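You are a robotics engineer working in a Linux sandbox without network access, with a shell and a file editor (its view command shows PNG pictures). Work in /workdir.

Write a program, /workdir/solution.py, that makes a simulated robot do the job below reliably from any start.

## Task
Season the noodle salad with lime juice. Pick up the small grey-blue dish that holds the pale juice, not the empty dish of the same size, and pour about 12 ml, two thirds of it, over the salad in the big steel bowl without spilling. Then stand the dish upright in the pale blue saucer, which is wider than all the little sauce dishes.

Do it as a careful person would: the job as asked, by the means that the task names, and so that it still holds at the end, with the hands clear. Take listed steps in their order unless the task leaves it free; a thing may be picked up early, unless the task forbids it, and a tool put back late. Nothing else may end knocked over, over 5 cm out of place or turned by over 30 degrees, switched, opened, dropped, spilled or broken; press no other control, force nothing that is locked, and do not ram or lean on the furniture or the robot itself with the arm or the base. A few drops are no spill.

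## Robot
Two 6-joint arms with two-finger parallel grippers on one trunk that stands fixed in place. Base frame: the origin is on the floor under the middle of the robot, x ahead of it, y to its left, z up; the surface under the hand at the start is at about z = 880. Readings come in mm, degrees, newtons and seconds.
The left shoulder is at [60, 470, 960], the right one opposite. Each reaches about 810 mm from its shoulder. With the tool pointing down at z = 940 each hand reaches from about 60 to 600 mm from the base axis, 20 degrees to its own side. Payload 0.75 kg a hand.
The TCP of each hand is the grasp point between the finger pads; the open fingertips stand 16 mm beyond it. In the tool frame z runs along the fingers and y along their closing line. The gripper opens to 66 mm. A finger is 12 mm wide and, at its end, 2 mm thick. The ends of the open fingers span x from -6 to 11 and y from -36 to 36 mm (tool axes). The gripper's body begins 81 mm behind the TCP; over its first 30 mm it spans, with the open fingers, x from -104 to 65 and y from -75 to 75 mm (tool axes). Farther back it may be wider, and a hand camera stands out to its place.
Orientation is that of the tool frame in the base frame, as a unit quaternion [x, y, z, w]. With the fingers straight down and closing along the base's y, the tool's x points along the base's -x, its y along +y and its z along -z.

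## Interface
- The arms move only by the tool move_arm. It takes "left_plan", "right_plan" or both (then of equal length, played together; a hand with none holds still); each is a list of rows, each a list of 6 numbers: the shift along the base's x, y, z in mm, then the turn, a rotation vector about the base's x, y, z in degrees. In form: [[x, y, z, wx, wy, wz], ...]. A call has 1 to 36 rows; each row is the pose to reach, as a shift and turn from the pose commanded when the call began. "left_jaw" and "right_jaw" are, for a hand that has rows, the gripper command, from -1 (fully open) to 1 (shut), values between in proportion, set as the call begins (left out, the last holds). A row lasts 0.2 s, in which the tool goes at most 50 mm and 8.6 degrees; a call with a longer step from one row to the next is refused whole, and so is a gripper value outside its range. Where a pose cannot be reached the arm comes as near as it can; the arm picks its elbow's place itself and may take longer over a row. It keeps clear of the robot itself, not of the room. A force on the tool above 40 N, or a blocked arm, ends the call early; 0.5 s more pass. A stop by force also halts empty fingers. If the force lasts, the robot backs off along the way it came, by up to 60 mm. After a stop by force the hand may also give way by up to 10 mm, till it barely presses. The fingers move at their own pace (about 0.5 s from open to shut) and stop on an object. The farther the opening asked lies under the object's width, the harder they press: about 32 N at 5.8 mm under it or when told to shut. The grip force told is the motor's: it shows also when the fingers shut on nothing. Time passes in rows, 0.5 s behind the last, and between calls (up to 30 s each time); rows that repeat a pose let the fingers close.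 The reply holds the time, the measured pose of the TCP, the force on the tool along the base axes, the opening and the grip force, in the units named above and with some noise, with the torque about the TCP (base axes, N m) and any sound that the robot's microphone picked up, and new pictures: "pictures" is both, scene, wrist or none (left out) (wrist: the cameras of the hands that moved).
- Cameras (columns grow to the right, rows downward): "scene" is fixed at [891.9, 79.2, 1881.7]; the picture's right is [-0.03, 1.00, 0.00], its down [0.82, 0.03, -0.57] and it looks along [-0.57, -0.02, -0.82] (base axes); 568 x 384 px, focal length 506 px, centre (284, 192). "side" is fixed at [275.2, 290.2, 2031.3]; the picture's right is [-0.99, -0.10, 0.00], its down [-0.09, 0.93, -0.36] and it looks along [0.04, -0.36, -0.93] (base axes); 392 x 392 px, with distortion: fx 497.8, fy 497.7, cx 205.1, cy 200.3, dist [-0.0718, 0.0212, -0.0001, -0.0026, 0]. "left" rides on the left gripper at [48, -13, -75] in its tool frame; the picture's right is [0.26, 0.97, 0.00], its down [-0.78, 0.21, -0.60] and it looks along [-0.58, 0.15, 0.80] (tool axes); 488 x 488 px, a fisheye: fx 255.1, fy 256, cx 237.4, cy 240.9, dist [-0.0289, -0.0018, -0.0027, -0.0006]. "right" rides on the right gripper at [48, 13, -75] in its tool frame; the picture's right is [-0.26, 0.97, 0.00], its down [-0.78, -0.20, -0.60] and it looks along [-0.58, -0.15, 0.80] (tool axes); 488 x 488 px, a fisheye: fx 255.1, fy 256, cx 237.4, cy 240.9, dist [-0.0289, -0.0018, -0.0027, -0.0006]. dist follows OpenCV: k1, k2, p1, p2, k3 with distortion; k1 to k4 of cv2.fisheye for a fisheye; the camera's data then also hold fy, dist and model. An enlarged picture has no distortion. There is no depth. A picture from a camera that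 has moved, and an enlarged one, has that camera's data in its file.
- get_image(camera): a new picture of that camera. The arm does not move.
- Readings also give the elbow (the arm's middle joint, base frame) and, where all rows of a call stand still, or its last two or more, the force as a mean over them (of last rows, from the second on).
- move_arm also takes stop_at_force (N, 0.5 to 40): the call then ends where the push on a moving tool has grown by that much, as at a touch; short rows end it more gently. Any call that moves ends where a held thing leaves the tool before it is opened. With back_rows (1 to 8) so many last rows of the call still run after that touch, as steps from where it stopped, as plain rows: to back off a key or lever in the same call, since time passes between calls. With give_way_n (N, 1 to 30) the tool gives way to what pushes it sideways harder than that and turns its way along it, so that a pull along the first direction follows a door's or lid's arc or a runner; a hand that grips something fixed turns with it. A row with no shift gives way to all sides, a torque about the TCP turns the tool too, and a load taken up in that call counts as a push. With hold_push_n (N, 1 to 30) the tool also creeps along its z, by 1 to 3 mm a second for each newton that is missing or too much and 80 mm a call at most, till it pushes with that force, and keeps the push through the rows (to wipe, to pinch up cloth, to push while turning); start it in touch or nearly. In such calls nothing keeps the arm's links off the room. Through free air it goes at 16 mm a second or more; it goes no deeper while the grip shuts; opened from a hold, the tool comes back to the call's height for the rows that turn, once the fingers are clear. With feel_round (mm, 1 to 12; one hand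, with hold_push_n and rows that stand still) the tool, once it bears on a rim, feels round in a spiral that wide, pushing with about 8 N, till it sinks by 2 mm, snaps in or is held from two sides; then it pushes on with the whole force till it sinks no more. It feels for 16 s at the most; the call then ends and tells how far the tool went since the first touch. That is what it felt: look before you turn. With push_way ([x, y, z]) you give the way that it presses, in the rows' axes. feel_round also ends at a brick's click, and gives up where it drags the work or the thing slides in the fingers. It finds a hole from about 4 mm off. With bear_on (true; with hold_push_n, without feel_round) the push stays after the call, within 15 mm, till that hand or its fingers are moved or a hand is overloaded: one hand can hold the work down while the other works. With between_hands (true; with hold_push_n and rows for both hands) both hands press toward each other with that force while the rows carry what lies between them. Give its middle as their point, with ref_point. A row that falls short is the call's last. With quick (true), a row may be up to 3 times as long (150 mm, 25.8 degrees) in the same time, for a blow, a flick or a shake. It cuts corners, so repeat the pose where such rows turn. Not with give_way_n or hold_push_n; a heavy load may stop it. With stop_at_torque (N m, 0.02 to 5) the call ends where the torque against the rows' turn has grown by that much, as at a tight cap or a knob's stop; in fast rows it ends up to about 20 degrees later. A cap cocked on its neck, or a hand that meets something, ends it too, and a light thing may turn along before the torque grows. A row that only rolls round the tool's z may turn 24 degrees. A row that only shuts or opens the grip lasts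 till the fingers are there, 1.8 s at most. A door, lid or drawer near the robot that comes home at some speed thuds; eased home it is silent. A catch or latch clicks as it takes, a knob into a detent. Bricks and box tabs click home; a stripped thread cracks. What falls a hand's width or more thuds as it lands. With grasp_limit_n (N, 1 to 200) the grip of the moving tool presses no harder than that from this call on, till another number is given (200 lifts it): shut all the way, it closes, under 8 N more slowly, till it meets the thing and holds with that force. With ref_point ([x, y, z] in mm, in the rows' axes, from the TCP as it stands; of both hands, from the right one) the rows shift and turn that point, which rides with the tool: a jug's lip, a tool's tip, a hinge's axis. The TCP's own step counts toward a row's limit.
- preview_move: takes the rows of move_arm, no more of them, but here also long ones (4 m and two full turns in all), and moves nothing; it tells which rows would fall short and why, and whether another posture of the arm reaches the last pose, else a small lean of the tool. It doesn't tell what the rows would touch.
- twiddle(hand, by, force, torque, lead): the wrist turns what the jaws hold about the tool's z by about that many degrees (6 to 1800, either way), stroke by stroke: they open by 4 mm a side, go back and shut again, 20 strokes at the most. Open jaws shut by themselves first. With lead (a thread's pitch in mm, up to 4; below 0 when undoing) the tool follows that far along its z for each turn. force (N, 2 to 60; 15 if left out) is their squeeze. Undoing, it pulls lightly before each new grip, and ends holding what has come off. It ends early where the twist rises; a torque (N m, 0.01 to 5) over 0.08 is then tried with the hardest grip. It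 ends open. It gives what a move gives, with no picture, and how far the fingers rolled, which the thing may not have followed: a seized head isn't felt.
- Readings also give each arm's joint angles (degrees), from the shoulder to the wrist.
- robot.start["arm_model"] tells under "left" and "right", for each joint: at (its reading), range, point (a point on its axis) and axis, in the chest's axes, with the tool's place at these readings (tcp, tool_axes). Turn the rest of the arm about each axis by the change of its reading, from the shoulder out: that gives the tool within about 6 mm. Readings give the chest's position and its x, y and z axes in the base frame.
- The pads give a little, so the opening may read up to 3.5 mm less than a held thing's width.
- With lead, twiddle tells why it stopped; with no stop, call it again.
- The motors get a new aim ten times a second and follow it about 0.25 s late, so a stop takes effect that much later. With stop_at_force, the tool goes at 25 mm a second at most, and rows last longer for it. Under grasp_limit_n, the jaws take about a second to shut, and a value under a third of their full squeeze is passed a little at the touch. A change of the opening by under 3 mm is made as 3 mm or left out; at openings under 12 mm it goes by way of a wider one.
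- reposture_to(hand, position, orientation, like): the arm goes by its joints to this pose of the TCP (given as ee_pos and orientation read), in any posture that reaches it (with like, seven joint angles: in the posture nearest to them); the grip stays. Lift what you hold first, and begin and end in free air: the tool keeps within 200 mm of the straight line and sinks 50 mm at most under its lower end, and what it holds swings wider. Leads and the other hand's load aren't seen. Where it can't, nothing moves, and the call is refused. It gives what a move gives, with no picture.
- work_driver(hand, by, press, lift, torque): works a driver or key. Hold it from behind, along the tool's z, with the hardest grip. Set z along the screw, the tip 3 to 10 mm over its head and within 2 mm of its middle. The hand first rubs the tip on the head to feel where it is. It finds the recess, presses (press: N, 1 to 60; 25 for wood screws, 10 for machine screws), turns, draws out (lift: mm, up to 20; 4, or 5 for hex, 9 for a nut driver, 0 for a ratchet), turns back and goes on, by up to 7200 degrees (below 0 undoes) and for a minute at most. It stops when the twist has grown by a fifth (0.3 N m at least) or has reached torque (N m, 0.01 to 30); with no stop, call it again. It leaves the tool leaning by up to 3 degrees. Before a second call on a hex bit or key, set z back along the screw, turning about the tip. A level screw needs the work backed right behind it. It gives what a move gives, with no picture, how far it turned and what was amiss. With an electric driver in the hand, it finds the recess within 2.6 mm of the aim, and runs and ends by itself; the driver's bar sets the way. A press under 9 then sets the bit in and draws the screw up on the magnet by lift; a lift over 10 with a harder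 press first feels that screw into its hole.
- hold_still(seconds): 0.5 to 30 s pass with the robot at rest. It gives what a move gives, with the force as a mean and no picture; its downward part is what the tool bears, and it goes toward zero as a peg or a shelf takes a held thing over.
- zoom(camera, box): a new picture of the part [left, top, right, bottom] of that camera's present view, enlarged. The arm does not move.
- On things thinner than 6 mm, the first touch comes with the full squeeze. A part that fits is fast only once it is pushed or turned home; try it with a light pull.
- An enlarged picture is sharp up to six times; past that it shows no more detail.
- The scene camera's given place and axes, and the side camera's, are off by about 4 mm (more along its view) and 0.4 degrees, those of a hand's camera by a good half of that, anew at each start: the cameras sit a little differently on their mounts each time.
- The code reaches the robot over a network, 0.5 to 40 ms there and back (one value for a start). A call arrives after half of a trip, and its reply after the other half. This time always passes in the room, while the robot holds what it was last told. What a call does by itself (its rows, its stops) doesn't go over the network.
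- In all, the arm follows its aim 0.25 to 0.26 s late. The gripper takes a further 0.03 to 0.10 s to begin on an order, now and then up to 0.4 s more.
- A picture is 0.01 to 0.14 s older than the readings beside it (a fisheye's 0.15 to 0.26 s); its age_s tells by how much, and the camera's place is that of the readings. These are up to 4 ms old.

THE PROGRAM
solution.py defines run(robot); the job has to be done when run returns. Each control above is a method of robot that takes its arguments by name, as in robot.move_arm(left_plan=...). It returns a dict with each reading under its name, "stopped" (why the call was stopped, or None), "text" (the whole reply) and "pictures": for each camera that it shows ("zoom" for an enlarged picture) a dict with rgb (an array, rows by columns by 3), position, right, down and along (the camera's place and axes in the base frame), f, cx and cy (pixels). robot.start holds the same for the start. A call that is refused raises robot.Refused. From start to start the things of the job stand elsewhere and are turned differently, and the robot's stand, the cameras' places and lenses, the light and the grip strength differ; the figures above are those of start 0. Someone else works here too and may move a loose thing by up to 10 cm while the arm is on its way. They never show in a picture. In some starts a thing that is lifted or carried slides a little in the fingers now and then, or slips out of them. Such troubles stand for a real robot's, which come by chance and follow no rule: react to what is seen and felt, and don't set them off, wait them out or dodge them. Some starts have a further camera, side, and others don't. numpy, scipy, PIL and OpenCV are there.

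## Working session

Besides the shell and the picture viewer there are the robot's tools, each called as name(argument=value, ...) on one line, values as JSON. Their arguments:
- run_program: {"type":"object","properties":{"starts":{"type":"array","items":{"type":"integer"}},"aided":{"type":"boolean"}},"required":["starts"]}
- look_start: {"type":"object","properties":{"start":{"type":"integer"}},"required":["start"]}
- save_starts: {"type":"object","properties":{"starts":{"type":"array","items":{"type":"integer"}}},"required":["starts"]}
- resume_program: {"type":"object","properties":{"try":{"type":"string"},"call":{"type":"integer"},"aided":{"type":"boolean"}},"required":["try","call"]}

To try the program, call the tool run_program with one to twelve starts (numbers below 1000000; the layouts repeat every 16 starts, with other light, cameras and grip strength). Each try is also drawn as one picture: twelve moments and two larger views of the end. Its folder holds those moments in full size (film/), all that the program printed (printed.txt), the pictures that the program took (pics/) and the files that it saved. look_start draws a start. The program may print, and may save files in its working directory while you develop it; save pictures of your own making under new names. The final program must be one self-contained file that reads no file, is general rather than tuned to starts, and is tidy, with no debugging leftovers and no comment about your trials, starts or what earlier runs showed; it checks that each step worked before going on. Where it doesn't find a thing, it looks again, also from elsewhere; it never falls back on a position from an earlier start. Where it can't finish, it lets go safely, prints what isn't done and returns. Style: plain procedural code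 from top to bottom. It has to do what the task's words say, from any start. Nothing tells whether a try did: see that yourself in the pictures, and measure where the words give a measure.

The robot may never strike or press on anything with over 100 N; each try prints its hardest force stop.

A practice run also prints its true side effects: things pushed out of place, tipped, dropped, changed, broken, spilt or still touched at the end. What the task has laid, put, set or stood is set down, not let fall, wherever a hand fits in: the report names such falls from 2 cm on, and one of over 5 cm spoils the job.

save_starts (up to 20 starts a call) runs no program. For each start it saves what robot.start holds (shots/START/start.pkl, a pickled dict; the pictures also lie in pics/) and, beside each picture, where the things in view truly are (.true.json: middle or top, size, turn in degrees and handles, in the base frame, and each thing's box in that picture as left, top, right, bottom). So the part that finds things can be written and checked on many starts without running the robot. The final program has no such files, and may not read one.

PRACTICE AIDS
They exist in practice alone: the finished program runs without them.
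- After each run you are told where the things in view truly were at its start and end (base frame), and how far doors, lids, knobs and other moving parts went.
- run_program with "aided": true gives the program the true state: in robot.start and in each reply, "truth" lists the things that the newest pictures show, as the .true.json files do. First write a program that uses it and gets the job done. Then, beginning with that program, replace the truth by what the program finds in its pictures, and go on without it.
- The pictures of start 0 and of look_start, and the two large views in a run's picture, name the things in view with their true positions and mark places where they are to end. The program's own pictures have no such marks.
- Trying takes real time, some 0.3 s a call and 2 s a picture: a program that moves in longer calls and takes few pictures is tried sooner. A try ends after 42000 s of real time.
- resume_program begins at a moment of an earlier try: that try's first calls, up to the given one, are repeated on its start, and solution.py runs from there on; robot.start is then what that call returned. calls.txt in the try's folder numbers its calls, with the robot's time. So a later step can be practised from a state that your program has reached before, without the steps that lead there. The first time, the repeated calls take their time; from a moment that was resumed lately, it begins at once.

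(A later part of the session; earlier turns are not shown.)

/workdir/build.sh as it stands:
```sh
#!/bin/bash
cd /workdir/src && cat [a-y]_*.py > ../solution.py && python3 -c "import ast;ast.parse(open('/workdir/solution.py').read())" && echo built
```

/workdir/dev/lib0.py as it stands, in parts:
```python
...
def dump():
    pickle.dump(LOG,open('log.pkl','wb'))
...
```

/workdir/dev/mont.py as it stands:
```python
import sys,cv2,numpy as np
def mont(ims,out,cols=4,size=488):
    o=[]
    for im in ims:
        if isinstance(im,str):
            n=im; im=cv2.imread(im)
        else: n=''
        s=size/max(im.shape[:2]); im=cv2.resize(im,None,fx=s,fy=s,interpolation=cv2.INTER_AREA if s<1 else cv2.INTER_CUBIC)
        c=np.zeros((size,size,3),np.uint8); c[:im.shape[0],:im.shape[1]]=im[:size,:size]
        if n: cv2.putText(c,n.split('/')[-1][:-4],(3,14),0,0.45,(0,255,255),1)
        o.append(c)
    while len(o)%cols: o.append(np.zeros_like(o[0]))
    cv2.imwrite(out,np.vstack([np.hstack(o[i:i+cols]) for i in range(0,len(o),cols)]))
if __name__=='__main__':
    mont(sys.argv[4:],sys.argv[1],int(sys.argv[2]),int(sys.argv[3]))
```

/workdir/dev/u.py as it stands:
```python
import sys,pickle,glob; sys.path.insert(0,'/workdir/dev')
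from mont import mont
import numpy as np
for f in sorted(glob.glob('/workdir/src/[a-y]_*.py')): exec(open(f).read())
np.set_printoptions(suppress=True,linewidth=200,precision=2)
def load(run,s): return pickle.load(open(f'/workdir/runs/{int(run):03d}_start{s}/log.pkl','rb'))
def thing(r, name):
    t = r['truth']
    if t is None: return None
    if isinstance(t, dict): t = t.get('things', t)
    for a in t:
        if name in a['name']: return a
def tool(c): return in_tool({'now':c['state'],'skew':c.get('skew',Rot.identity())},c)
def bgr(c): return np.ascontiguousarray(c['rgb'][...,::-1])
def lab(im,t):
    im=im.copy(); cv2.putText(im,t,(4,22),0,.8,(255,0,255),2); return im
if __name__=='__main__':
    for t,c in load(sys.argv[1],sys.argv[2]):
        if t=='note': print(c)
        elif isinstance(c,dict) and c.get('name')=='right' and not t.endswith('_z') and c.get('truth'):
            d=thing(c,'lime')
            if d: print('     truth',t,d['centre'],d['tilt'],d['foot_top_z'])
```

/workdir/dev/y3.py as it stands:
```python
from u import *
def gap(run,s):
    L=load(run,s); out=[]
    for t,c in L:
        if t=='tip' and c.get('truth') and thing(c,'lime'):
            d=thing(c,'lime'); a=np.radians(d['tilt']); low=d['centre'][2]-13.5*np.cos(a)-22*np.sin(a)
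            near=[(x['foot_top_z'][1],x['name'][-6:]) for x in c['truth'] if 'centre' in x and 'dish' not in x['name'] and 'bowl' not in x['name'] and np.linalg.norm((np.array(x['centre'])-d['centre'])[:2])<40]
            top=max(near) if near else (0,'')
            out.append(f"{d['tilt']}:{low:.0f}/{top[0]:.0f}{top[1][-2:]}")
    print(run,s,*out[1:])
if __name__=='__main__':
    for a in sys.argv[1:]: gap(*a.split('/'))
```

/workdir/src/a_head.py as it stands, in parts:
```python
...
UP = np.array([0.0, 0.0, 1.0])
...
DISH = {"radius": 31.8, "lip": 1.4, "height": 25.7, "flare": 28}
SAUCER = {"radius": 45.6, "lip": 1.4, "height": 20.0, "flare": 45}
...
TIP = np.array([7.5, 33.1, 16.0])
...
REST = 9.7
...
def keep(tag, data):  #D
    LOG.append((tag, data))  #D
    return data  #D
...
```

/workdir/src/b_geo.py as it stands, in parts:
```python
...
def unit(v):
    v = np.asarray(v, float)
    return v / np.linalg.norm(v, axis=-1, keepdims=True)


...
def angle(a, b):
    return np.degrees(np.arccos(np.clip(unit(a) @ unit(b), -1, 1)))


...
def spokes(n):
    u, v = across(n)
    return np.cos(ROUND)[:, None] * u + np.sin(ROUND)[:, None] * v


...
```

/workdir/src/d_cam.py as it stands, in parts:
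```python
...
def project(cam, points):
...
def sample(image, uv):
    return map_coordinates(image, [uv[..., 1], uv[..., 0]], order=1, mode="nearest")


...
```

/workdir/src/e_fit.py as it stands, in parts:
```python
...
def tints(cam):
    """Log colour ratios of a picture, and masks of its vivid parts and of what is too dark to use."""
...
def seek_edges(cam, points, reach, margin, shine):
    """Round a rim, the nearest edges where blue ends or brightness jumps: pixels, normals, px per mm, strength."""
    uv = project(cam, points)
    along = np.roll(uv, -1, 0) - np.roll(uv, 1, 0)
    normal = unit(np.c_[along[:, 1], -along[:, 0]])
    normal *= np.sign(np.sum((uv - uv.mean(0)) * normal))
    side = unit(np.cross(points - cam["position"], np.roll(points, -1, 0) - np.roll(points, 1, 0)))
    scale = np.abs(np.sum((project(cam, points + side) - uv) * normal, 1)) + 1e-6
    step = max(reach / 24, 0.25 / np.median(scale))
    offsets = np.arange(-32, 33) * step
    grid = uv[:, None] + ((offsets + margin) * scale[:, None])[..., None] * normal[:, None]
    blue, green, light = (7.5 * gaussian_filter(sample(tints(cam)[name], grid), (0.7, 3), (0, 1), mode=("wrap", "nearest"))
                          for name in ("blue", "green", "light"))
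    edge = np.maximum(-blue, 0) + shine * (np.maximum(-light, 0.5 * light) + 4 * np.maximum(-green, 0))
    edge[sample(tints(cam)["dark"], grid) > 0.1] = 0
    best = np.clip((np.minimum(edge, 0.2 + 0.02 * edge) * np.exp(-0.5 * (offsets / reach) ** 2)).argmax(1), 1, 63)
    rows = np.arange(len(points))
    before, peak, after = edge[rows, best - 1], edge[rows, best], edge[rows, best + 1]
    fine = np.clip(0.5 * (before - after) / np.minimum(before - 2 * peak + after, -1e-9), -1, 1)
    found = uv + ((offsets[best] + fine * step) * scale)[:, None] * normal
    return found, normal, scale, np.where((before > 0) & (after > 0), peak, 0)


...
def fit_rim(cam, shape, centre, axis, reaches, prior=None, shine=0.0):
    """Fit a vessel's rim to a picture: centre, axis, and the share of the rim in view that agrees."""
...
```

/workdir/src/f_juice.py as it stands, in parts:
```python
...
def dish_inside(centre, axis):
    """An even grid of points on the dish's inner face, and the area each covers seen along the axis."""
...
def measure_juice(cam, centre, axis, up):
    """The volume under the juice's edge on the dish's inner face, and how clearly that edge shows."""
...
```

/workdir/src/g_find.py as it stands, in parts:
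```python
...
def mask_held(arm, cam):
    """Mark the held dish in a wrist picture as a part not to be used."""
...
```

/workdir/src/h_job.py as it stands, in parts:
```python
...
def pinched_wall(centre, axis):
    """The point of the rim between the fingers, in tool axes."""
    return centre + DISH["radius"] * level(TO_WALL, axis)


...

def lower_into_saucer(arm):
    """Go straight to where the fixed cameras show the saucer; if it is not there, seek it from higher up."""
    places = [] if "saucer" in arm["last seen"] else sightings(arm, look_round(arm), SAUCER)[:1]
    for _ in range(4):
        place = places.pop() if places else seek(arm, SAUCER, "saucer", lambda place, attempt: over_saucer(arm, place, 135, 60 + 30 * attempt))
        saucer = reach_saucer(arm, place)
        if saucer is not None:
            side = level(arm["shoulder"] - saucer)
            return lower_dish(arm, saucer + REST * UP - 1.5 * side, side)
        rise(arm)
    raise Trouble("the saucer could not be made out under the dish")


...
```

```bash
cd /workdir/dev; python3 s.py 20 | sed 's/| END.*| END/| END/' | cut -c1-260; python3 y3.py 20/82 20/91 20/83 20/81 20/85 20/88; cat > t17.py <<'E'
from u import *
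run=sys.argv[1];o=[]
for s in sys.argv[2:]:
    L=load(run,s); k=[c for t,c in L if t=='right_z']
    for i in (2,5,8,9,11): o.append(lab(bgr(k[i]),f"{s} {[20,13,7,0][i//3]}deg #{i%3}"))
    k=[c for t,c in L if t=='end_bowl'] or [c for t,c in L if t=='left']
    o.append(bgr(k[0]))
mont(o,'m.png',6,260)
E
python3 t17.py 20 82 91 83 81 85 88
```

```text
== 20/81 
  depth sh20 in18 ti19 le18 wa19 pr18 do19
  tilt 2/0 11/10 19/16 21/20 23/22 27/27 30/30 34/33 36/35 | minq 0.35 | locs 8
   ! the fingers are not astride the dish's wall | ! least 60 | LEFT [5.2 5.5 5.3] of 21.5 at 0.4 | END [ 0.4 -0.1 9.5] tilt 2.7 q 0.99 juice [4.283, 0.046] of 21.5
== 20/82 
  depth sh20 in19 ti20 -2 0 -3 -3(q0.49) -2(q0.34) -4(q0.29) le-5 -5(q0.47) wa3(q0.38) pr-9(q0.20) do-9(q0.24) -9(q0.27)
  tilt 2/0 10/10 19/17 23/20 25/24 28/29 30/32 34/35 36/36 | minq 0.52 | locs 5
   ! least -20 | LEFT [33.9 34. 33.9] of 20.9 at 1.1 | END [ 0.7 -3.3 4.2] tilt 6.0 q 0.70 juice [2.646, 0.055] of 20.9
== 20/83 
  depth sh20 in20 ti14 le15 wa10 pr10 do10 7
  tilt 3/2 13/14 17/18 21/22 25/24 26/27 31/30 33/32 35/35 | minq 0.43 | locs 5
   ! least -50 | LEFT [5.5 5.4 5.5] of 21.3 at 0.1 | END [-0.8 -0.4 9.6] tilt 1.4 q 0.82 juice [2.938, 0.081] of 21.3
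== 20/85 
  depth sh18 in17 ti14 le15 wa8 pr5 do4
  tilt 2/2 11/12 19/20 21/23 26/26 29/29 30/30 33/33 36/35 | minq 0.45 | locs 5
   ! least -50 | LEFT [8.2 8. 8.2] of 20.9 at 0.6 | END [5.6 0.5 9.4] tilt 2.2 q 0.85 juice [6.811, 0.028] of 20.9
== 20/88 
  depth sh20 in18 ti20 le18 wa19 pr20 do21
  tilt 1/1 11/11 17/17 22/22 25/24 26/26 30/30 34/32 35/35 | minq 0.4 | locs 5
   ! least -30 | LEFT [7. 7.1 7. ] of 21.1 at 0.8 | END [ 1.9 -0.6 8.8] tilt 2.3 q 0.89 juice [6.398, 0.026] of 21.1
== 20/91 Not done: standing the dish in the saucer, as the dish of lime juice was not found.
  depth sh22 in21 8 ba-1 sh19 in18 14 ba14 11 sh19 in19 ti11 13 le13 wa13 pr-1
  tilt 4/2 13/13 17/17 22/22 24/24 26/27 30/31 34/34 36/36 | minq 0.47 | locs 18
   ! the dish slid in the fingers | ! the dish slid in the fingers | ! least -40 | LEFT [2.4 3.3 6. ] of 21.3 at 0.4 | END [-0. -2.1 14.7] tilt 4.5 q 0.34 juice [1.369, 0.082] of 21.3 | ! the dish is not seen upright in the saucer
20 82 10:946/933bs 17:962/933bs 20:967/938bs 24:968/938to 29:960/935bs 32:955/926to 35:955/924to 36:961/933bs
20 91 13:960/933bs 17:947/933bs 22:954/938bs 24:955/938bs 27:946/927to 31:946/921to 34:943/927to 36:949/933bs
20 83 14:963/933bs 18:958/933bs 22:953/938bs 24:959/927to 27:950/926to 30:948/928li 32:945/927to 35:947/933bs
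20 81 10:954/937bs 16:946/937bs 20:949/937bs 22:945/938to 27:950/938to 30:948/938to 33:942/937bs 35:949/937bs
20 85 12:950/933bs 20:956/933bs 23:955/938bs 26:957/940bs 29:952/926to 30:948/921to 33:944/927to 35:945/937bs
20 88 11:946/933bs 17:947/933bs 22:949/938bs 24:953/932li 26:945/927to 30:947/928li 32:943/927to 35:943/933bs
```

View /workdir/dev/m.png

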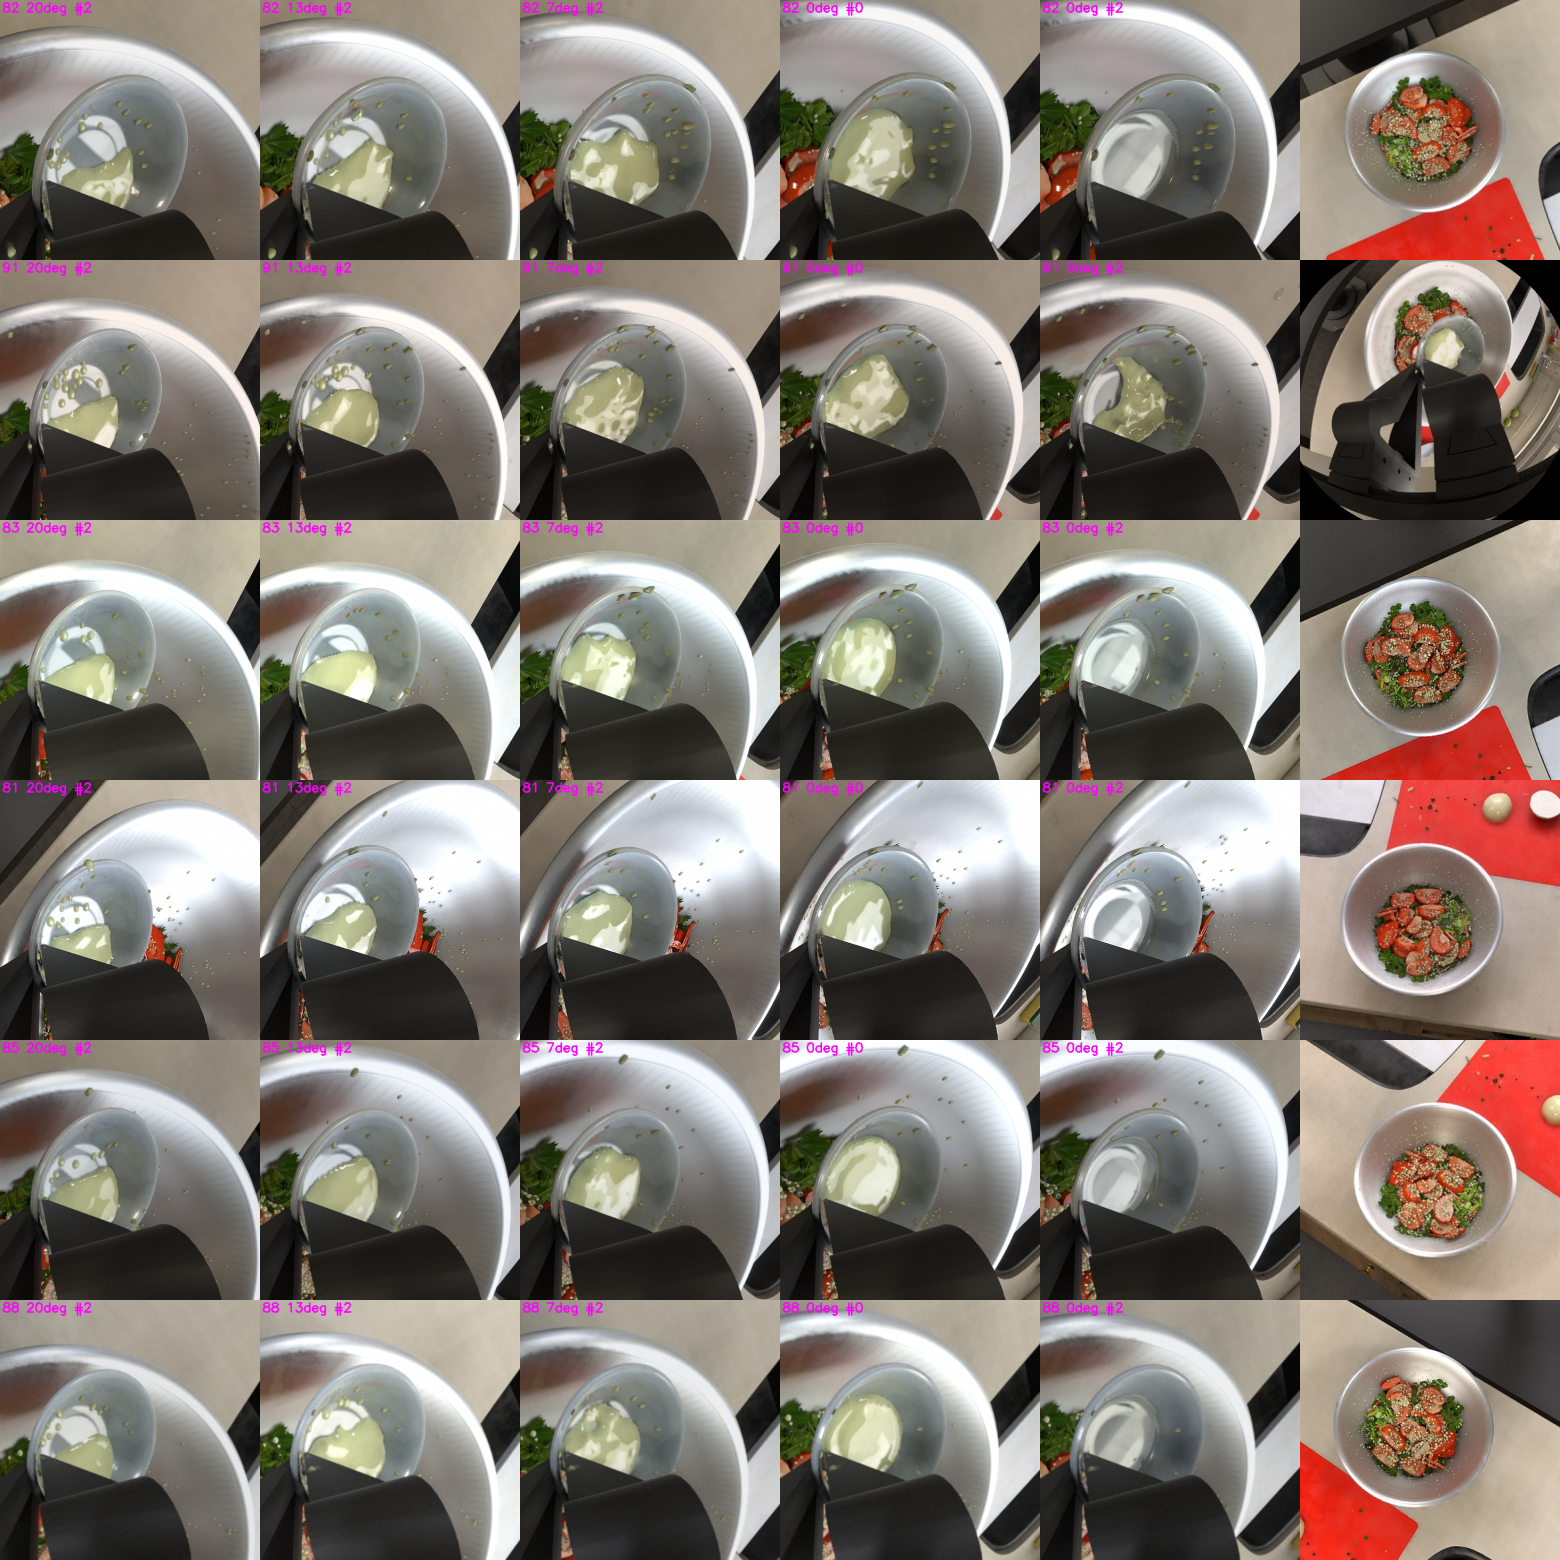

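```bash
cd /workdir/dev; ls -ld --time-style=full-iso ../runs/019_start8* ../runs/020_start8* | cut -c30-; cat > t18.py <<'E'
from u import *
def seq(run,s):
    L=load(run,s); out=[]
    for i,(t,c) in enumerate(L):
        if t.endswith('_z') and i+1<len(L) and L[i+1][0]=='note' and ' depth ' in L[i+1][1]:
            import re
            n=L[i+1][1]; v=[float(x) for x in re.findall(r'-?\d+\.?\d*(?:e-?\d+)?',n)]
            out.append((t,c,np.array(v[:3]),unit(v[3:6]),v[6],v[7]))
    return out
def draw(c,C,n,txt):
    im=bgr(c).copy()
    for u_,v_ in project(tool(c),C+33.2*spokes(n)): cv2.circle(im,(int(u_),int(v_)),2,(0,0,255),-1)
    return lab(im,txt)
if __name__=='__main__':
    o=[]
    for a in sys.argv[1:]:
        run,s,*ix=a.split('/'); S=seq(run,s)
        for i in ix:
            t,c,C,n,q,d=S[int(i)]; o.append(draw(c,C,n,f'{s} {t} q{q} d{d} w{c["state"]["right_grip_width"]}'))
    mont(o,'m.png',4,390)
E
python3 t18.py 20/82/4/5/6/7/-6/-3 20/91/-4/-3/-2/-1 20/85/-4/-3
```

```text
 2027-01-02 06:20:18.107612869 +0000 ../runs/019_start81
 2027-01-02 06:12:27.151632989 +0000 ../runs/019_start82
 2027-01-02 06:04:25.495653566 +0000 ../runs/019_start83
 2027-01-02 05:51:14.743687348 +0000 ../runs/019_start87
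 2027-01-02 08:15:09.835318448 +0000 ../runs/020_start81
 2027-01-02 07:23:01.363452099 +0000 ../runs/020_start82
 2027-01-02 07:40:56.867406153 +0000 ../runs/020_start83
 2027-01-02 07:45:10.019395338 +0000 ../runs/020_start85
 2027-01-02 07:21:56.075454888 +0000 ../runs/020_start88
```

View /workdir/dev/m.png

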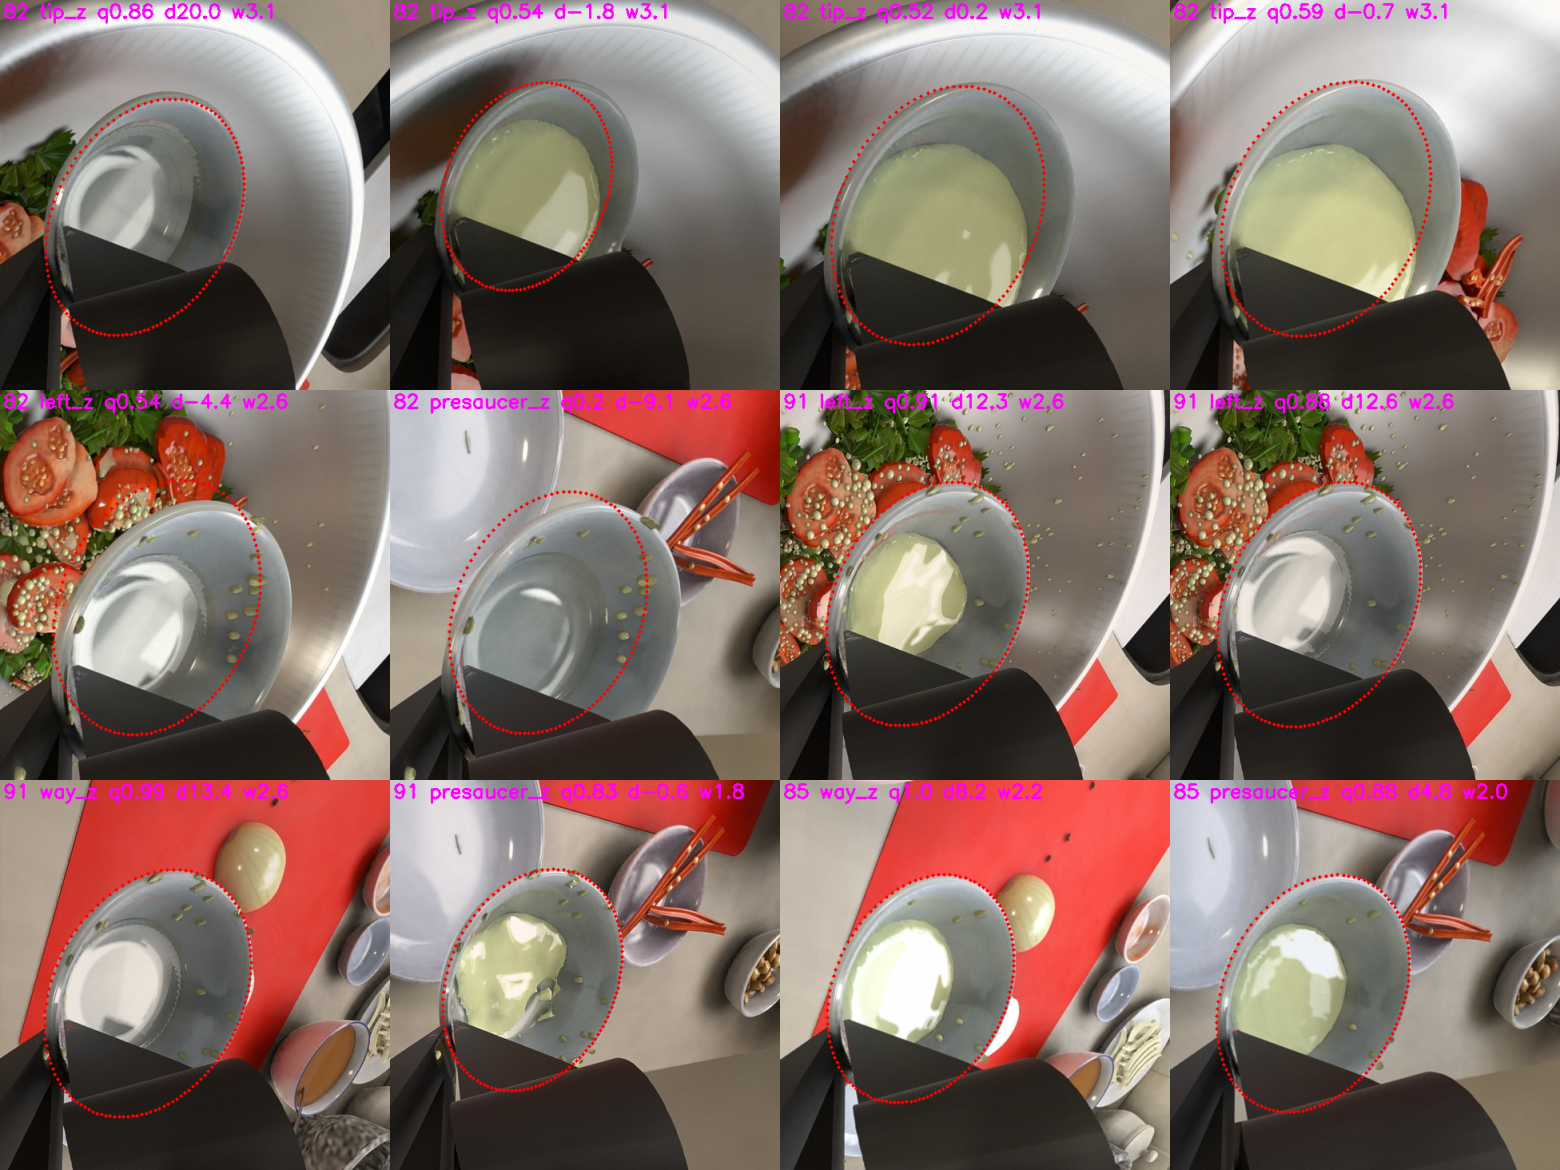

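```bash
cd /workdir/dev
ls -ld --time-style=full-iso ../runs/014_start38 ../runs/015_start* ../runs/016_start11| cut -c31-50,67- | sort | tr '\n' ';'; cat > t19.py <<'E'
from u import *
o=[]
def rect(c,B,S=3.0,N=660):
    g=(np.arange(N)-N/2)/S; X,Y=np.meshgrid(-g,-g,indexing='ij')
    uv=project(c,np.c_[X.ravel()+B[0],Y.ravel()+B[1],np.full(X.size,918)]).reshape(N,N,2).astype(np.float32)
    return cv2.remap(bgr(c),uv[...,0],uv[...,1],cv2.INTER_CUBIC)
for a in sys.argv[1:]:
    run,s,tag=a.split('/'); L=load(run,s); B=np.array(thing(L[0][1],'steel')['centre'])
    c=[c for t,c in L if t==tag+'_bowl'][0]; o.append(lab(rect(c,B),a))
mont(o,'m.png',4,390)
E
python3 t19.py 20/81/pre 20/81/end 19/82/end 19/91/end 20/83/end 20/88/end 16/45/end 16/11/end
```

```text
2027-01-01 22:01:43.../runs/014_start38;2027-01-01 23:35:21.../runs/015_start17;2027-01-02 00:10:03.../runs/015_start23;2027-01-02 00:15:39.../runs/015_start20;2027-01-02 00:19:15.../runs/015_start30;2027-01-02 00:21:18.../runs/015_start25;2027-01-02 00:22:49.../runs/015_start44;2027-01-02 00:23:40.../runs/015_start26;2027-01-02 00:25:09.../runs/015_start35;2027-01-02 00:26:53.../runs/015_start31;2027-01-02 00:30:20.../runs/015_start21;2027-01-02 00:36:10.../runs/015_start29;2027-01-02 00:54:24.../runs/015_start24;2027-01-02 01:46:22.../runs/016_start11;
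```

View /workdir/dev/m.png

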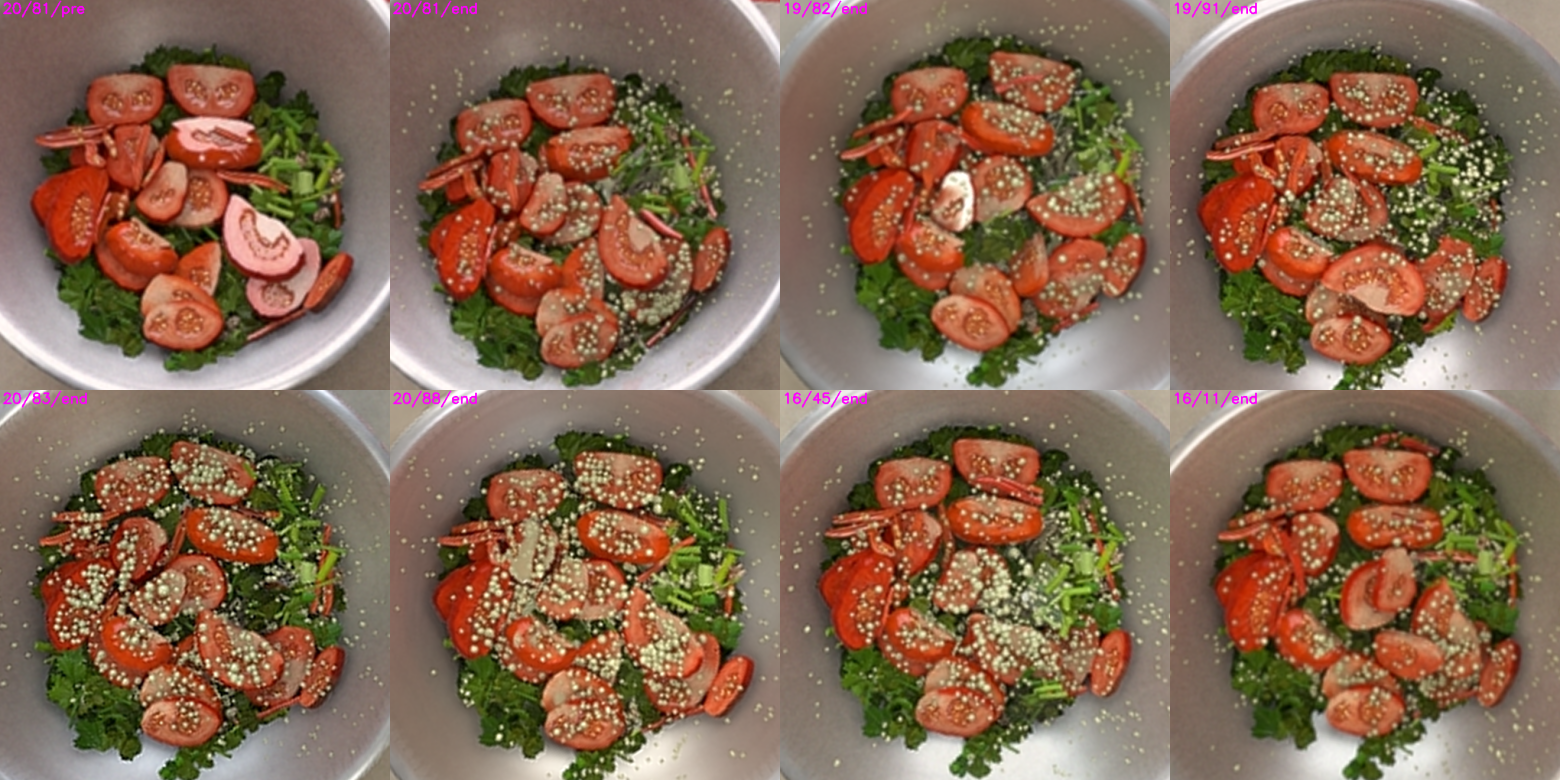

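```bash
cd /workdir/dev
cat > t20.py <<'E'
from t18 import *
import collections
W=collections.defaultdict(list); cal=[]
for run in (15,16,17,18,19,20):
    for d in sorted(glob.glob(f'/workdir/runs/{run:03d}_start*')):
        s=int(d.split('start')[1])
        if (run,s)==(20,82): continue
        S=seq(run,s)
        for k,(t,c,C,n,q,dep) in enumerate(S):
            if q>.75: W[c['state']['right_grip_width']].append(dep)
            if t=='left_z':
                cam=tool(c); P=dish_inside(C,n)[0][::7]; uv=project(cam,P); ok=sample(tints(cam)['dark'],uv)<.1
                dp=(C-P)@n; g=sample(tints(cam)['green'],uv)
                cal.append((round(np.percentile(g[ok&(dp>16)],70)-np.median(g[ok&(dp<8)]),2),run,s))
for w in sorted(W): print(w,len(W[w]),np.percentile(W[w],[0,5,50,95,100]).round(1))
v=np.array(sorted(c[0] for c in cal)); print(np.histogram(v,np.arange(-.1,.6,.025)))
print([c for c in sorted(cal) if .04<c[0]])
E
time python3 t20.py; python3 u.py 20 91 | sed -n '/presaucer C/,$p' | cut -c1-140 | head -40
```

```text
1.8 5 [-2.4 -2.4 -0.6  1.2  1.3]
1.9 3 [1.6 1.6 1.7 2.3 2.4]
2.0 3 [4.4 4.4 4.8 5.  5. ]
2.1 6 [-1.4 -1.3  3.1  7.   7. ]
2.2 11 [ 6.2  6.4  7.9 10.4 10.8]
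2.3 15 [4.7 4.9 8.4 9.8 9.9]
2.4 33 [ 5.5  6.3 13.1 18.1 18.3]
2.5 33 [ 8.5  8.7 14.2 17.2 17.8]
2.6 83 [11.1 12.  14.8 17.6 17.9]
2.7 30 [13.6 14.4 15.8 19.2 19.7]
2.8 111 [14.  15.2 18.2 20.  21.9]
2.9 126 [14.7 15.8 17.8 21.8 22.4]
3.0 71 [13.8 14.4 18.3 21.2 22.7]
3.1 96 [14.1 14.7 19.2 20.9 22.6]
3.2 15 [17.1 17.3 18.4 19.5 19.9]
3.3 1 [21.7 21.7 21.7 21.7 21.7]
(array([ 0,  0,  0,  0, 18, 39, 70,  0,  0,  0,  0,  1,  4,  2,  1,  0,  0,  0,  0,  0,  0,  0,  0,  0,  0,  0,  0]), array([-0.1 , -0.08, -0.05, -0.03, -0.  ,  0.02,  0.05,  0.07,  0.1 ,  0.12,  0.15,  0.17,  0.2 ,  0.22,  0.25,  0.27,  0.3 ,  0.32,  0.35,  0.37,  0.4 ,  0.42,  0.45,  0.47,  0.5 ,  0.52,  0.55,
        0.57]))
[(np.float32(0.05), 15, 20), (np.float32(0.05), 15, 20), (np.float32(0.05), 15, 20), (np.float32(0.05), 15, 29), (np.float32(0.05), 15, 29), (np.float32(0.05), 15, 29), (np.float32(0.05), 15, 31), (np.float32(0.05), 16, 17), (np.float32(0.05), 16, 17), (np.float32(0.05), 16, 29), (np.float32(0.05), 16, 29), (np.float32(0.05), 16, 29), (np.float32(0.05), 16, 33), (np.float32(0.05), 16, 33), (np.float32(0.05), 16, 45), (np.float32(0.05), 16, 45), (np.float32(0.05), 16, 45), (np.float32(0.05), 17, 52), (np.float32(0.05), 17, 52), (np.float32(0.05), 17, 52), (np.float32(0.05), 17, 54), (np.float32(0.05), 17, 54), (np.float32(0.05), 17, 54), (np.float32(0.05), 17, 54), (np.float32(0.05), 17, 54), (np.float32(0.05), 17, 54), (np.float32(0.05), 18, 66), (np.float32(0.05), 18, 66), (np.float32(0.05), 18, 66), (np.float32(0.05), 19, 81), (np.float32(0.05), 19, 81), (np.float32(0.05), 19, 81), (np.float32(0.05), 19, 87), (np.float32(0.05), 19, 87), (np.float32(0.06), 15, 21), (np.float32(0.06), 15, 21), (np.float32(0.06), 15, 21), (np.float32(0.06), 15, 24), (np.float32(0.06), 15, 24), (np.float32(0.06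), 15, 24), (np.float32(0.06), 15, 24), (np.float32(0.06), 15, 24), (np.float32(0.06), 15, 24), (np.float32(0.06), 15, 26), (np.float32(0.06), 15, 26), (np.float32(0.06), 15, 31), (np.float32(0.06), 15, 31), (np.float32(0.06), 17, 62), (np.float32(0.06), 17, 62), (np.float32(0.06), 18, 64), (np.float32(0.06), 18, 64), (np.float32(0.06), 18, 64), (np.float32(0.06), 18, 72), (np.float32(0.06), 18, 76), (np.float32(0.06), 18, 76), (np.float32(0.06), 19, 87), (np.float32(0.07), 15, 25), (np.float32(0.07), 15, 25), (np.float32(0.07), 15, 25), (np.float32(0.07), 15, 26), (np.float32(0.07), 17, 60), (np.float32(0.07), 17, 60), (np.float32(0.07), 17, 60), (np.float32(0.07), 17, 62), (np.float32(0.07), 18, 70), (np.float32(0.07), 18, 70), (np.float32(0.07), 18, 70), (np.float32(0.07), 20, 88), (np.float32(0.07), 20, 88), (np.float32(0.07), 20, 88), (np.float32(0.18), 19, 91), (np.float32(0.2), 19, 91), (np.float32(0.21), 18, 76), (np.float32(0.21), 19, 91), (np.float32(0.22), 20, 91), (np.float32(0.24), 18, 72), (np.float32(0.24), 20, 91), (np.float32(0.25), 18, 72)]
  presaucer C [ 2.8 27.1 30.9] n [-0.034  0.451 -0.892] q 0.83 depth -0.6 w 1.8
     truth loc [616.0, -306.0, 949.0] 2 [934.0, 964.0]
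  coarse [ 604.3 -269.2  899.4] tilt 3.2 q 1.00
  fine [ 604.6 -269.5  898.8] tilt 3.1 q 0.69
t 246.8 move [ 569.8 -288.   949.4] err [ 2.6 -0.9  2.4 -0.  -0.2 -0.3] F [3.3, 0.5, 1.4] w 0.0 stopped in row 11 (right hand): the held thi
t 249.2 jaws 13 {'grasp_limit_n': 5} w 13.0 f 0.0 p [572.4, -289.2, 951.7] 
t 251.7 move [ 561.4 -292.1  973.9] err [ 4.   0.8  1.9  0.2 -0.3  0.1] F [14.5, 4.3, -2.1] w 13.0 
t 253.9 move [ 537.1 -298.4 1022.9] err [ 0.7  0.9  2.  -0.  -0.6  0.1] F [14.9, 5.0, 0.0] w 22.1 
     truth free [619.0, -272.0, 898.0] 3 [883.0, 914.0]
  END [-4.2 -2.2 20.4] tilt 8.1 q 0.33 juice [0.331, 0.07] of 21.3
     truth free [619.0, -272.0, 898.0] 3 [883.0, 914.0]
  END [-0.  -2.1 14.7] tilt 4.5 q 0.34 juice [1.369, 0.082] of 21.3
  ! the dish is not seen upright in the saucer
t 255.5 jaws 22 {'grasp_limit_n': 5} w 22.1 f 0.0 p [537.5, -297.5, 1025.0] 
t 256.3 jaws 22 {} w 22.1 f 0.0 p [537.4, -297.5, 1025.1] 
t 259.5 move [ 565.1 -357.5 1041.4] err [-0.2 -1.1  5.2  1.2  0.8  0.2] F [-21.2, -1.0, -8.4] w 22.1 
     truth loc [618.0, -272.0, 898.0] 3 [883.0, 914.0]
  coarse [ 580.9 -282.3  925.1] tilt 26.4 q 0.54
  coarse [ 575.6 -299.2  966.1] tilt 2.7 q 0.87
t 262.7 move [ 499.4 -311.2 1041.2] err [ 0.7  1.4  1.3 -0.6 -1.1  0.4] F [17.9, 5.6, 5.3] w 22.1 
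     truth loc [618.0, -272.0, 898.0] 3 [883.0, 914.0]
  coarse [ 575.7 -268.4  926.4] tilt 22.0 q 0.61
  coarse [ 563.9 -272.5  944.9] tilt 18.6 q 0.59
t 266.3 move [ 306.9 -370.1 1041.2] err [-1.9 -0.2  6.7  1.3  0.2  0.1] F [13.0, 1.9, 3.6] w 22.1 
     truth loc [618.0, -272.0, 898.0] 3 [883.0, 914.0]
  coarse [ 330.3 -283.6  904.2] tilt 0.3 q 0.00
t 269.5 move [ 271.4 -152.2 1041.2] err [-1.3 -1.2  0.6 -0.1 -1.3  0.7] F [-6.8, -11.3, -6.7] w 22.1 
     truth loc [618.0, -272.0, 898.0] 3 [883.0, 914.0]
  coarse [316.8 -90.5 949.4] tilt 8.1 q 0.08
t 273.4 move [ 533.6 -212.  1041.2] err [ 2.9  1.9 -7.   0.8  1.9 -0. ] F [-28.4, -9.3, -10.7] w 22.1 
     truth loc [618.0, -272.0, 898.0] 3 [883.0, 914.0]
  coarse [ 516.  -123.5  914.2] tilt 1.3 q 0.12
t 276.4 move [ 551.3 -387.5 1041.2] err [-0.   4.8 -0.3 -0.2  1.1 -0.1] F [-30.6, 1.6, -12.0] w 22.1 
     truth loc [618.0, -272.0, 898.0] 3 [883.0, 914.0]
  coarse [ 585.4 -282.9  907.3] tilt 20.9 q 0.83
  coarse [ 519.6 -287.6  895.6] tilt 3.8 q 0.10
t 277.9 jaws 22 {'grasp_limit_n': 5} w 22.1 f 0.1 p [551.5, -382.9, 1041.1] 
real	0m5.003s
user	0m2.875s
sys	0m1.238s
```

```bash
cd /workdir; python3 - <<'E'
p='src/e_fit.py'
s=open(p).read()
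old=s[s.index('    blue, green, light = (7.5'):s.index('    best = np.clip(')]
new='''    blue, green, light = (7.5 * gaussian_filter(sample(tints(cam)[name], grid), (0.7, 3), (0, 1),
                                                mode=("wrap", "nearest")) for name in ("blue", "green", "light"))
    edge = np.maximum(-blue, 0) + shine * (np.maximum(-light, 0.5 * light) + 4 * np.maximum(-green, 0))
    edge[sample(tints(cam)["dark"], grid) > 0.1] = 0
    if shine:
        edge[sample(tints(cam)["juice"], grid - (1.2 * scale[:, None] * normal)[:, None]) > 0.5] = 0
'''
s=s.replace(old,new)
s=s.replace('''                        "leaf":''','''                        "juice": ((green - blue > 0.15) & (np.abs(green - red) < 0.1)).astype(np.float32),
                        "leaf":''')
open(p,'w').write(s)
E
cd dev; cat > t21.py <<'E'
from t18 import *
from multiprocessing import Pool
def one(a):
    run,s=a; S=seq(run,s); out=[]; dish=None
    for t,c,C,n,q,dep in S:
        cam=tool(c)
        if t=='shut_z': dish=c['dish']; w0=c['state']['right_grip_width']
        w=c['state']['right_grip_width']
        centre,axis=dish; d0=TIP[2]-pinched_wall(centre,axis)[2]
        fits=[fit_rim(cam,DISH,centre+[0,0,sl],axis,(5,3,1.5,.8),pinch_prior,.4) for sl in (0,6,12,-6)]
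        D=[TIP[2]-pinched_wall(*f[:2])[2] for f in fits]
        k=int(np.argmax([f[2]-0.01*abs(d-d0-12*(w-w0)) for f,d in zip(fits,D)]))
        out.append((run,s,t,q,dep,fits[k][2],D[k],w,D[k]-d0,w-w0,k))
        if fits[k][2]>.45: dish=fits[k][:2]; w0=w
    return out
A=[(run,int(d.split('start')[1])) for run in (16,18,19,20) for d in sorted(glob.glob(f'/workdir/runs/{run:03d}_start*'))]
import os
R=sum(Pool(min(8,os.cpu_count())).map(one,A),[])
pickle.dump(R,open('t21.pkl','wb'))
print(len(R),'q old',np.percentile([r[3] for r in R],[1,10,50]),'new',np.percentile([r[5] for r in R],[1,10,50]))
print('82:',[(round(r[6]),round(r[5],2)) for r in R if r[:2]==(20,82)])
print('diff',[(r[0],r[1],r[2][:3],r[4],round(r[6],1),round(r[5],2)) for r in R if abs(r[4]-r[6])>2 and r[:2]!=(20,82)])
print('slides',[(round(r[8],1),round(r[9],1)) for r in R if abs(r[8])>2.5 and r[2]!='shut_z'])
print('low q',[(r[0],r[1],r[2][:3],round(r[5],2)) for r in R if r[5]<.5])
E
time python3 t21.py | sed 's/np.float64//g'
```

```text
541 q old [0.4  0.68 0.83] new [0.57 0.68 0.83]
82: [(20, (0.84)), (19, (0.84)), (19, (0.69)), (19, (0.89)), (20, (0.86)), (17, (0.53)), (20, (0.79)), (19, (0.77)), (19, (0.76)), (18, (0.74)), (18, (0.91)), (19, (0.89)), (17, (0.86)), (16, (0.8)), (17, (0.81)), (17, (0.81)), (17, (0.93)), (16, (0.82)), (17, (0.86)), (18, (0.88))]
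diff []
slides [((-7.4), -0.4), ((-2.7), -0.4), ((-4.5), -0.3), ((-3.3), -0.2), ((-4.3), -0.3), ((-2.8), -0.2), ((-3.8), -0.2), ((-6.6), -0.3), ((-5.1), -0.2), ((-8.6), -0.5), ((-2.8), -0.1), ((-10.0), -0.4), ((-2.7), 0.0), ((-3.5), -0.3), ((-5.7), -0.2), ((-11.8), -0.5), ((-11.2), -0.5), ((-2.9), -0.2), ((-2.7), -0.2), ((-5.2), -0.3), ((-3.4), -0.2), ((-4.1), -0.3), ((-4.1), -0.3), ((-4.5), 0.0), ((-5.8), 0.0), ((-6.0), -0.3), ((-3.9), 0.0), ((-3.4), 0.0), ((-4.3), 0.0), ((-7.3), -0.2), ((-3.3), 0.0), ((2.8), 0.0), ((-5.3), -0.3), ((-4.0), 0.0), ((-2.7), 0.0), ((-6.5), -0.4), ((-3.6), -0.2), ((-11.6), -0.6), ((-9.1), -0.2), ((-3.8), -0.3), ((-2.8), 0.0), ((-8.0), -0.3), ((-14.5), -0.8)]
low q [(19, 81, 'tip', (0.43)), (19, 81, 'tip', (0.47))]
real	0m44.518s
user	1m17.653s
sys	0m0.653s
```

```bash
cd /workdir; python3 - <<'E'
p='src/h_job.py'
s=open(p).read()
a=s.index("    fits = [fit_rim(near, DISH, start, up"); b=s.index('def lower_into_saucer')
s=s[:a]+'''    for start in [rest, *rest + 9 * spokes(up)[::20]]:
        centre, axis, share = fit_rim(near, DISH, start, up, (5, 3, 1.5, 0.8), shine=0.4)
        off = centre - rest
        if share > 0.5 and angle(axis, up) < 8 and abs(off @ up) < 4 and np.linalg.norm(off) < 17:
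            keep("note", f"  END {off.round(1)} tilt {angle(axis, up):.1f} q {share:.2f} juice {np.round(measure_juice(near, centre, axis, up), 3).tolist()} of {arm['full']:.1f}")  #D
            return True
    return False


'''+s[b:]
open(p,'w').write(s)
E
./final.sh /tmp/final.py; awk 'length>120{print NR": "$0}' /tmp/final.py
cd dev; cat > t22.py <<'E'
from u import *
import re
from multiprocessing import Pool
def test(c,sc):
    sa,up,_=fit_rim(c,SAUCER,sc,UP,(8,5,3,1.5,.8)); rest=sa+REST*up
    for st in [rest,*rest+9*spokes(up)[::20]]:
        C,n,q=fit_rim(c,DISH,st,up,(5,3,1.5,.8),shine=.4); off=C-rest
        if q>.5 and angle(n,up)<8 and abs(off@up)<4 and np.linalg.norm(off)<17: return 'Y'
    return '-'
def one(a):
    L=load(*a); out=''; sc=None
    for i,(t,c) in enumerate(L):
        if t=='free_z' and len(out)<4:
            j=[k for k,(tt,n) in enumerate(L[:i]) if tt=='note' and n.startswith('  fine')][-1]
            sc=np.array([float(x) for x in re.findall(r'-?\d+\.?\d*',L[j][1])[:3]])
            if not out:
                e=[cc for tt,cc in L[:j] if tt=='loc_z'][-1]
                out='e'+test(mask_held({'now':e['state'],'skew':e['skew'],'dish':e['dish']},e),sc)
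            out+=test(c,sc)
    return f'{a[0]}/{a[1]}:{out}'
A=[(run,int(d.split('start')[1])) for run in (16,18,19,20) for d in sorted(glob.glob(f'/workdir/runs/{run:03d}_start*'))]
print(*Pool(2).map(one,A))
E
python3 t22.py
```

```text
final built
811:     """Bring the upright dish down into the bowl; return the bowl's place and how far short of its middle the dish is."""
16/11:e-YY 16/17:e-YY 16/27:e-YY 16/29:e-YY 16/33:e-YY 16/35:e-YY 16/45:e-YY 16/51:e-YY 18/64:e-YY 18/65: 18/66:e-YY 18/68:e-YY 18/70:e-YY 18/72:e-YY 18/74:e-YY 18/76:e-YY 19/81:e-YY 19/82:e-YY 19/83:e-YY 19/87:e-Y- 19/91:e-YY 19/92:e-YY 20/81:e-YY 20/82:e-YY 20/83:e-YY 20/85:e-YY 20/88:e-YY 20/91:e-YY
```

```bash
cd /workdir; sed -i "s|\"\"\"Bring the upright dish down into the bowl; return the bowl's place and how far short of its middle the dish is.\"\"\"|\"\"\"Lower the upright dish into the bowl; return the bowl's place and how far short of its middle the dish is.\"\"\"|" src/h_job.py; ./build.sh; python3 - <<'E'
import ast,builtins
t=ast.parse(open('/workdir/solution.py').read())
d={n.name for n in ast.walk(t) if isinstance(n,(ast.FunctionDef,ast.ClassDef))}|{n.id for n in ast.walk(t) if isinstance(n,ast.Name) and isinstance(n.ctx,ast.Store)}|{n.arg for n in ast.walk(t) if isinstance(n,ast.arg)}|{(a.asname or a.name) for n in ast.walk(t) if isinstance(n,(ast.Import,ast.ImportFrom)) for a in n.names}|set(dir(builtins))|{'why'}
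u={n.id for n in ast.walk(t) if isinstance(n,ast.Name) and isinstance(n.ctx,ast.Load)}
print('undefined',u-d)
print('unused',{n.name for n in t.body if isinstance(n,ast.FunctionDef)}-u, {x.id for n in t.body if isinstance(n,ast.Assign) for x in n.targets}-u)
E
grep -n 'look(arm\|check_hold(\|close_up(' solution.py | cut -c1-130; cd dev; python3 - <<'E'
from t18 import *
for a in ((19,91),(19,82),(20,83),(20,91)):
    print(a,[ (t[:4],bool(churns(tool(c),C,n))) for t,c,C,n,q,d in seq(*a)[-7:]])
E
```

```text
built
undefined set()
unused {'run'} set()
283:def look(arm, name="right"):
289:def close_up(arm, cam, centre, radius):
535:    cam, fits = mask_held(arm, look(arm)), []
550:    cam = mask_held(arm, look(arm))
553:        near = close_up(arm, cam, fit[0], 1.3 * shape["radius"]) if plausible(fit, guess, 0.67) else None
575:    return [look(arm, cam["name"]) for cam in arm["overview"]]
643:def check_hold(arm):
646:    cam = look(arm)
647:    near = in_tool(arm, close_up(arm, cam, held_centre(arm), 44))
662:    check_hold(arm)
715:            check_hold(arm)
719:                check_hold(arm)
740:            if calibrate(arm, look(arm)):
766:    near = close_up(arm, look(arm), dish, 44)
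788:    if check_hold(arm)[2] < 0.45 or arm["now"]["right_grip_width"] > 5:
827:    cam = mask_held(arm, check_hold(arm)[0])
871:        near = check_hold(arm)[1]
907:    near = close_up(arm, check_hold(arm)[0], saucer, 62)
927:        check_hold(arm)
929:    check_hold(arm)
946:    near = close_up(arm, look(arm), saucer, 62)
1014:            close_up(arm, arm["overview"][-1], bowl, 220)  #D
(19, 91) [('left', True), ('left', True), ('left', True), ('way_', True), ('pres', True), ('down', False), ('down', False)]
(19, 82) [('left', False), ('left', False), ('left', False), ('way_', False), ('pres', False), ('down', False), ('down', False)]
(20, 83) [('left', False), ('left', False), ('left', False), ('way_', False), ('pres', True), ('down', True), ('down', True)]
(20, 91) [('tip_', True), ('tip_', False), ('left', True), ('left', True), ('left', False), ('way_', False), ('pres', True)]
```

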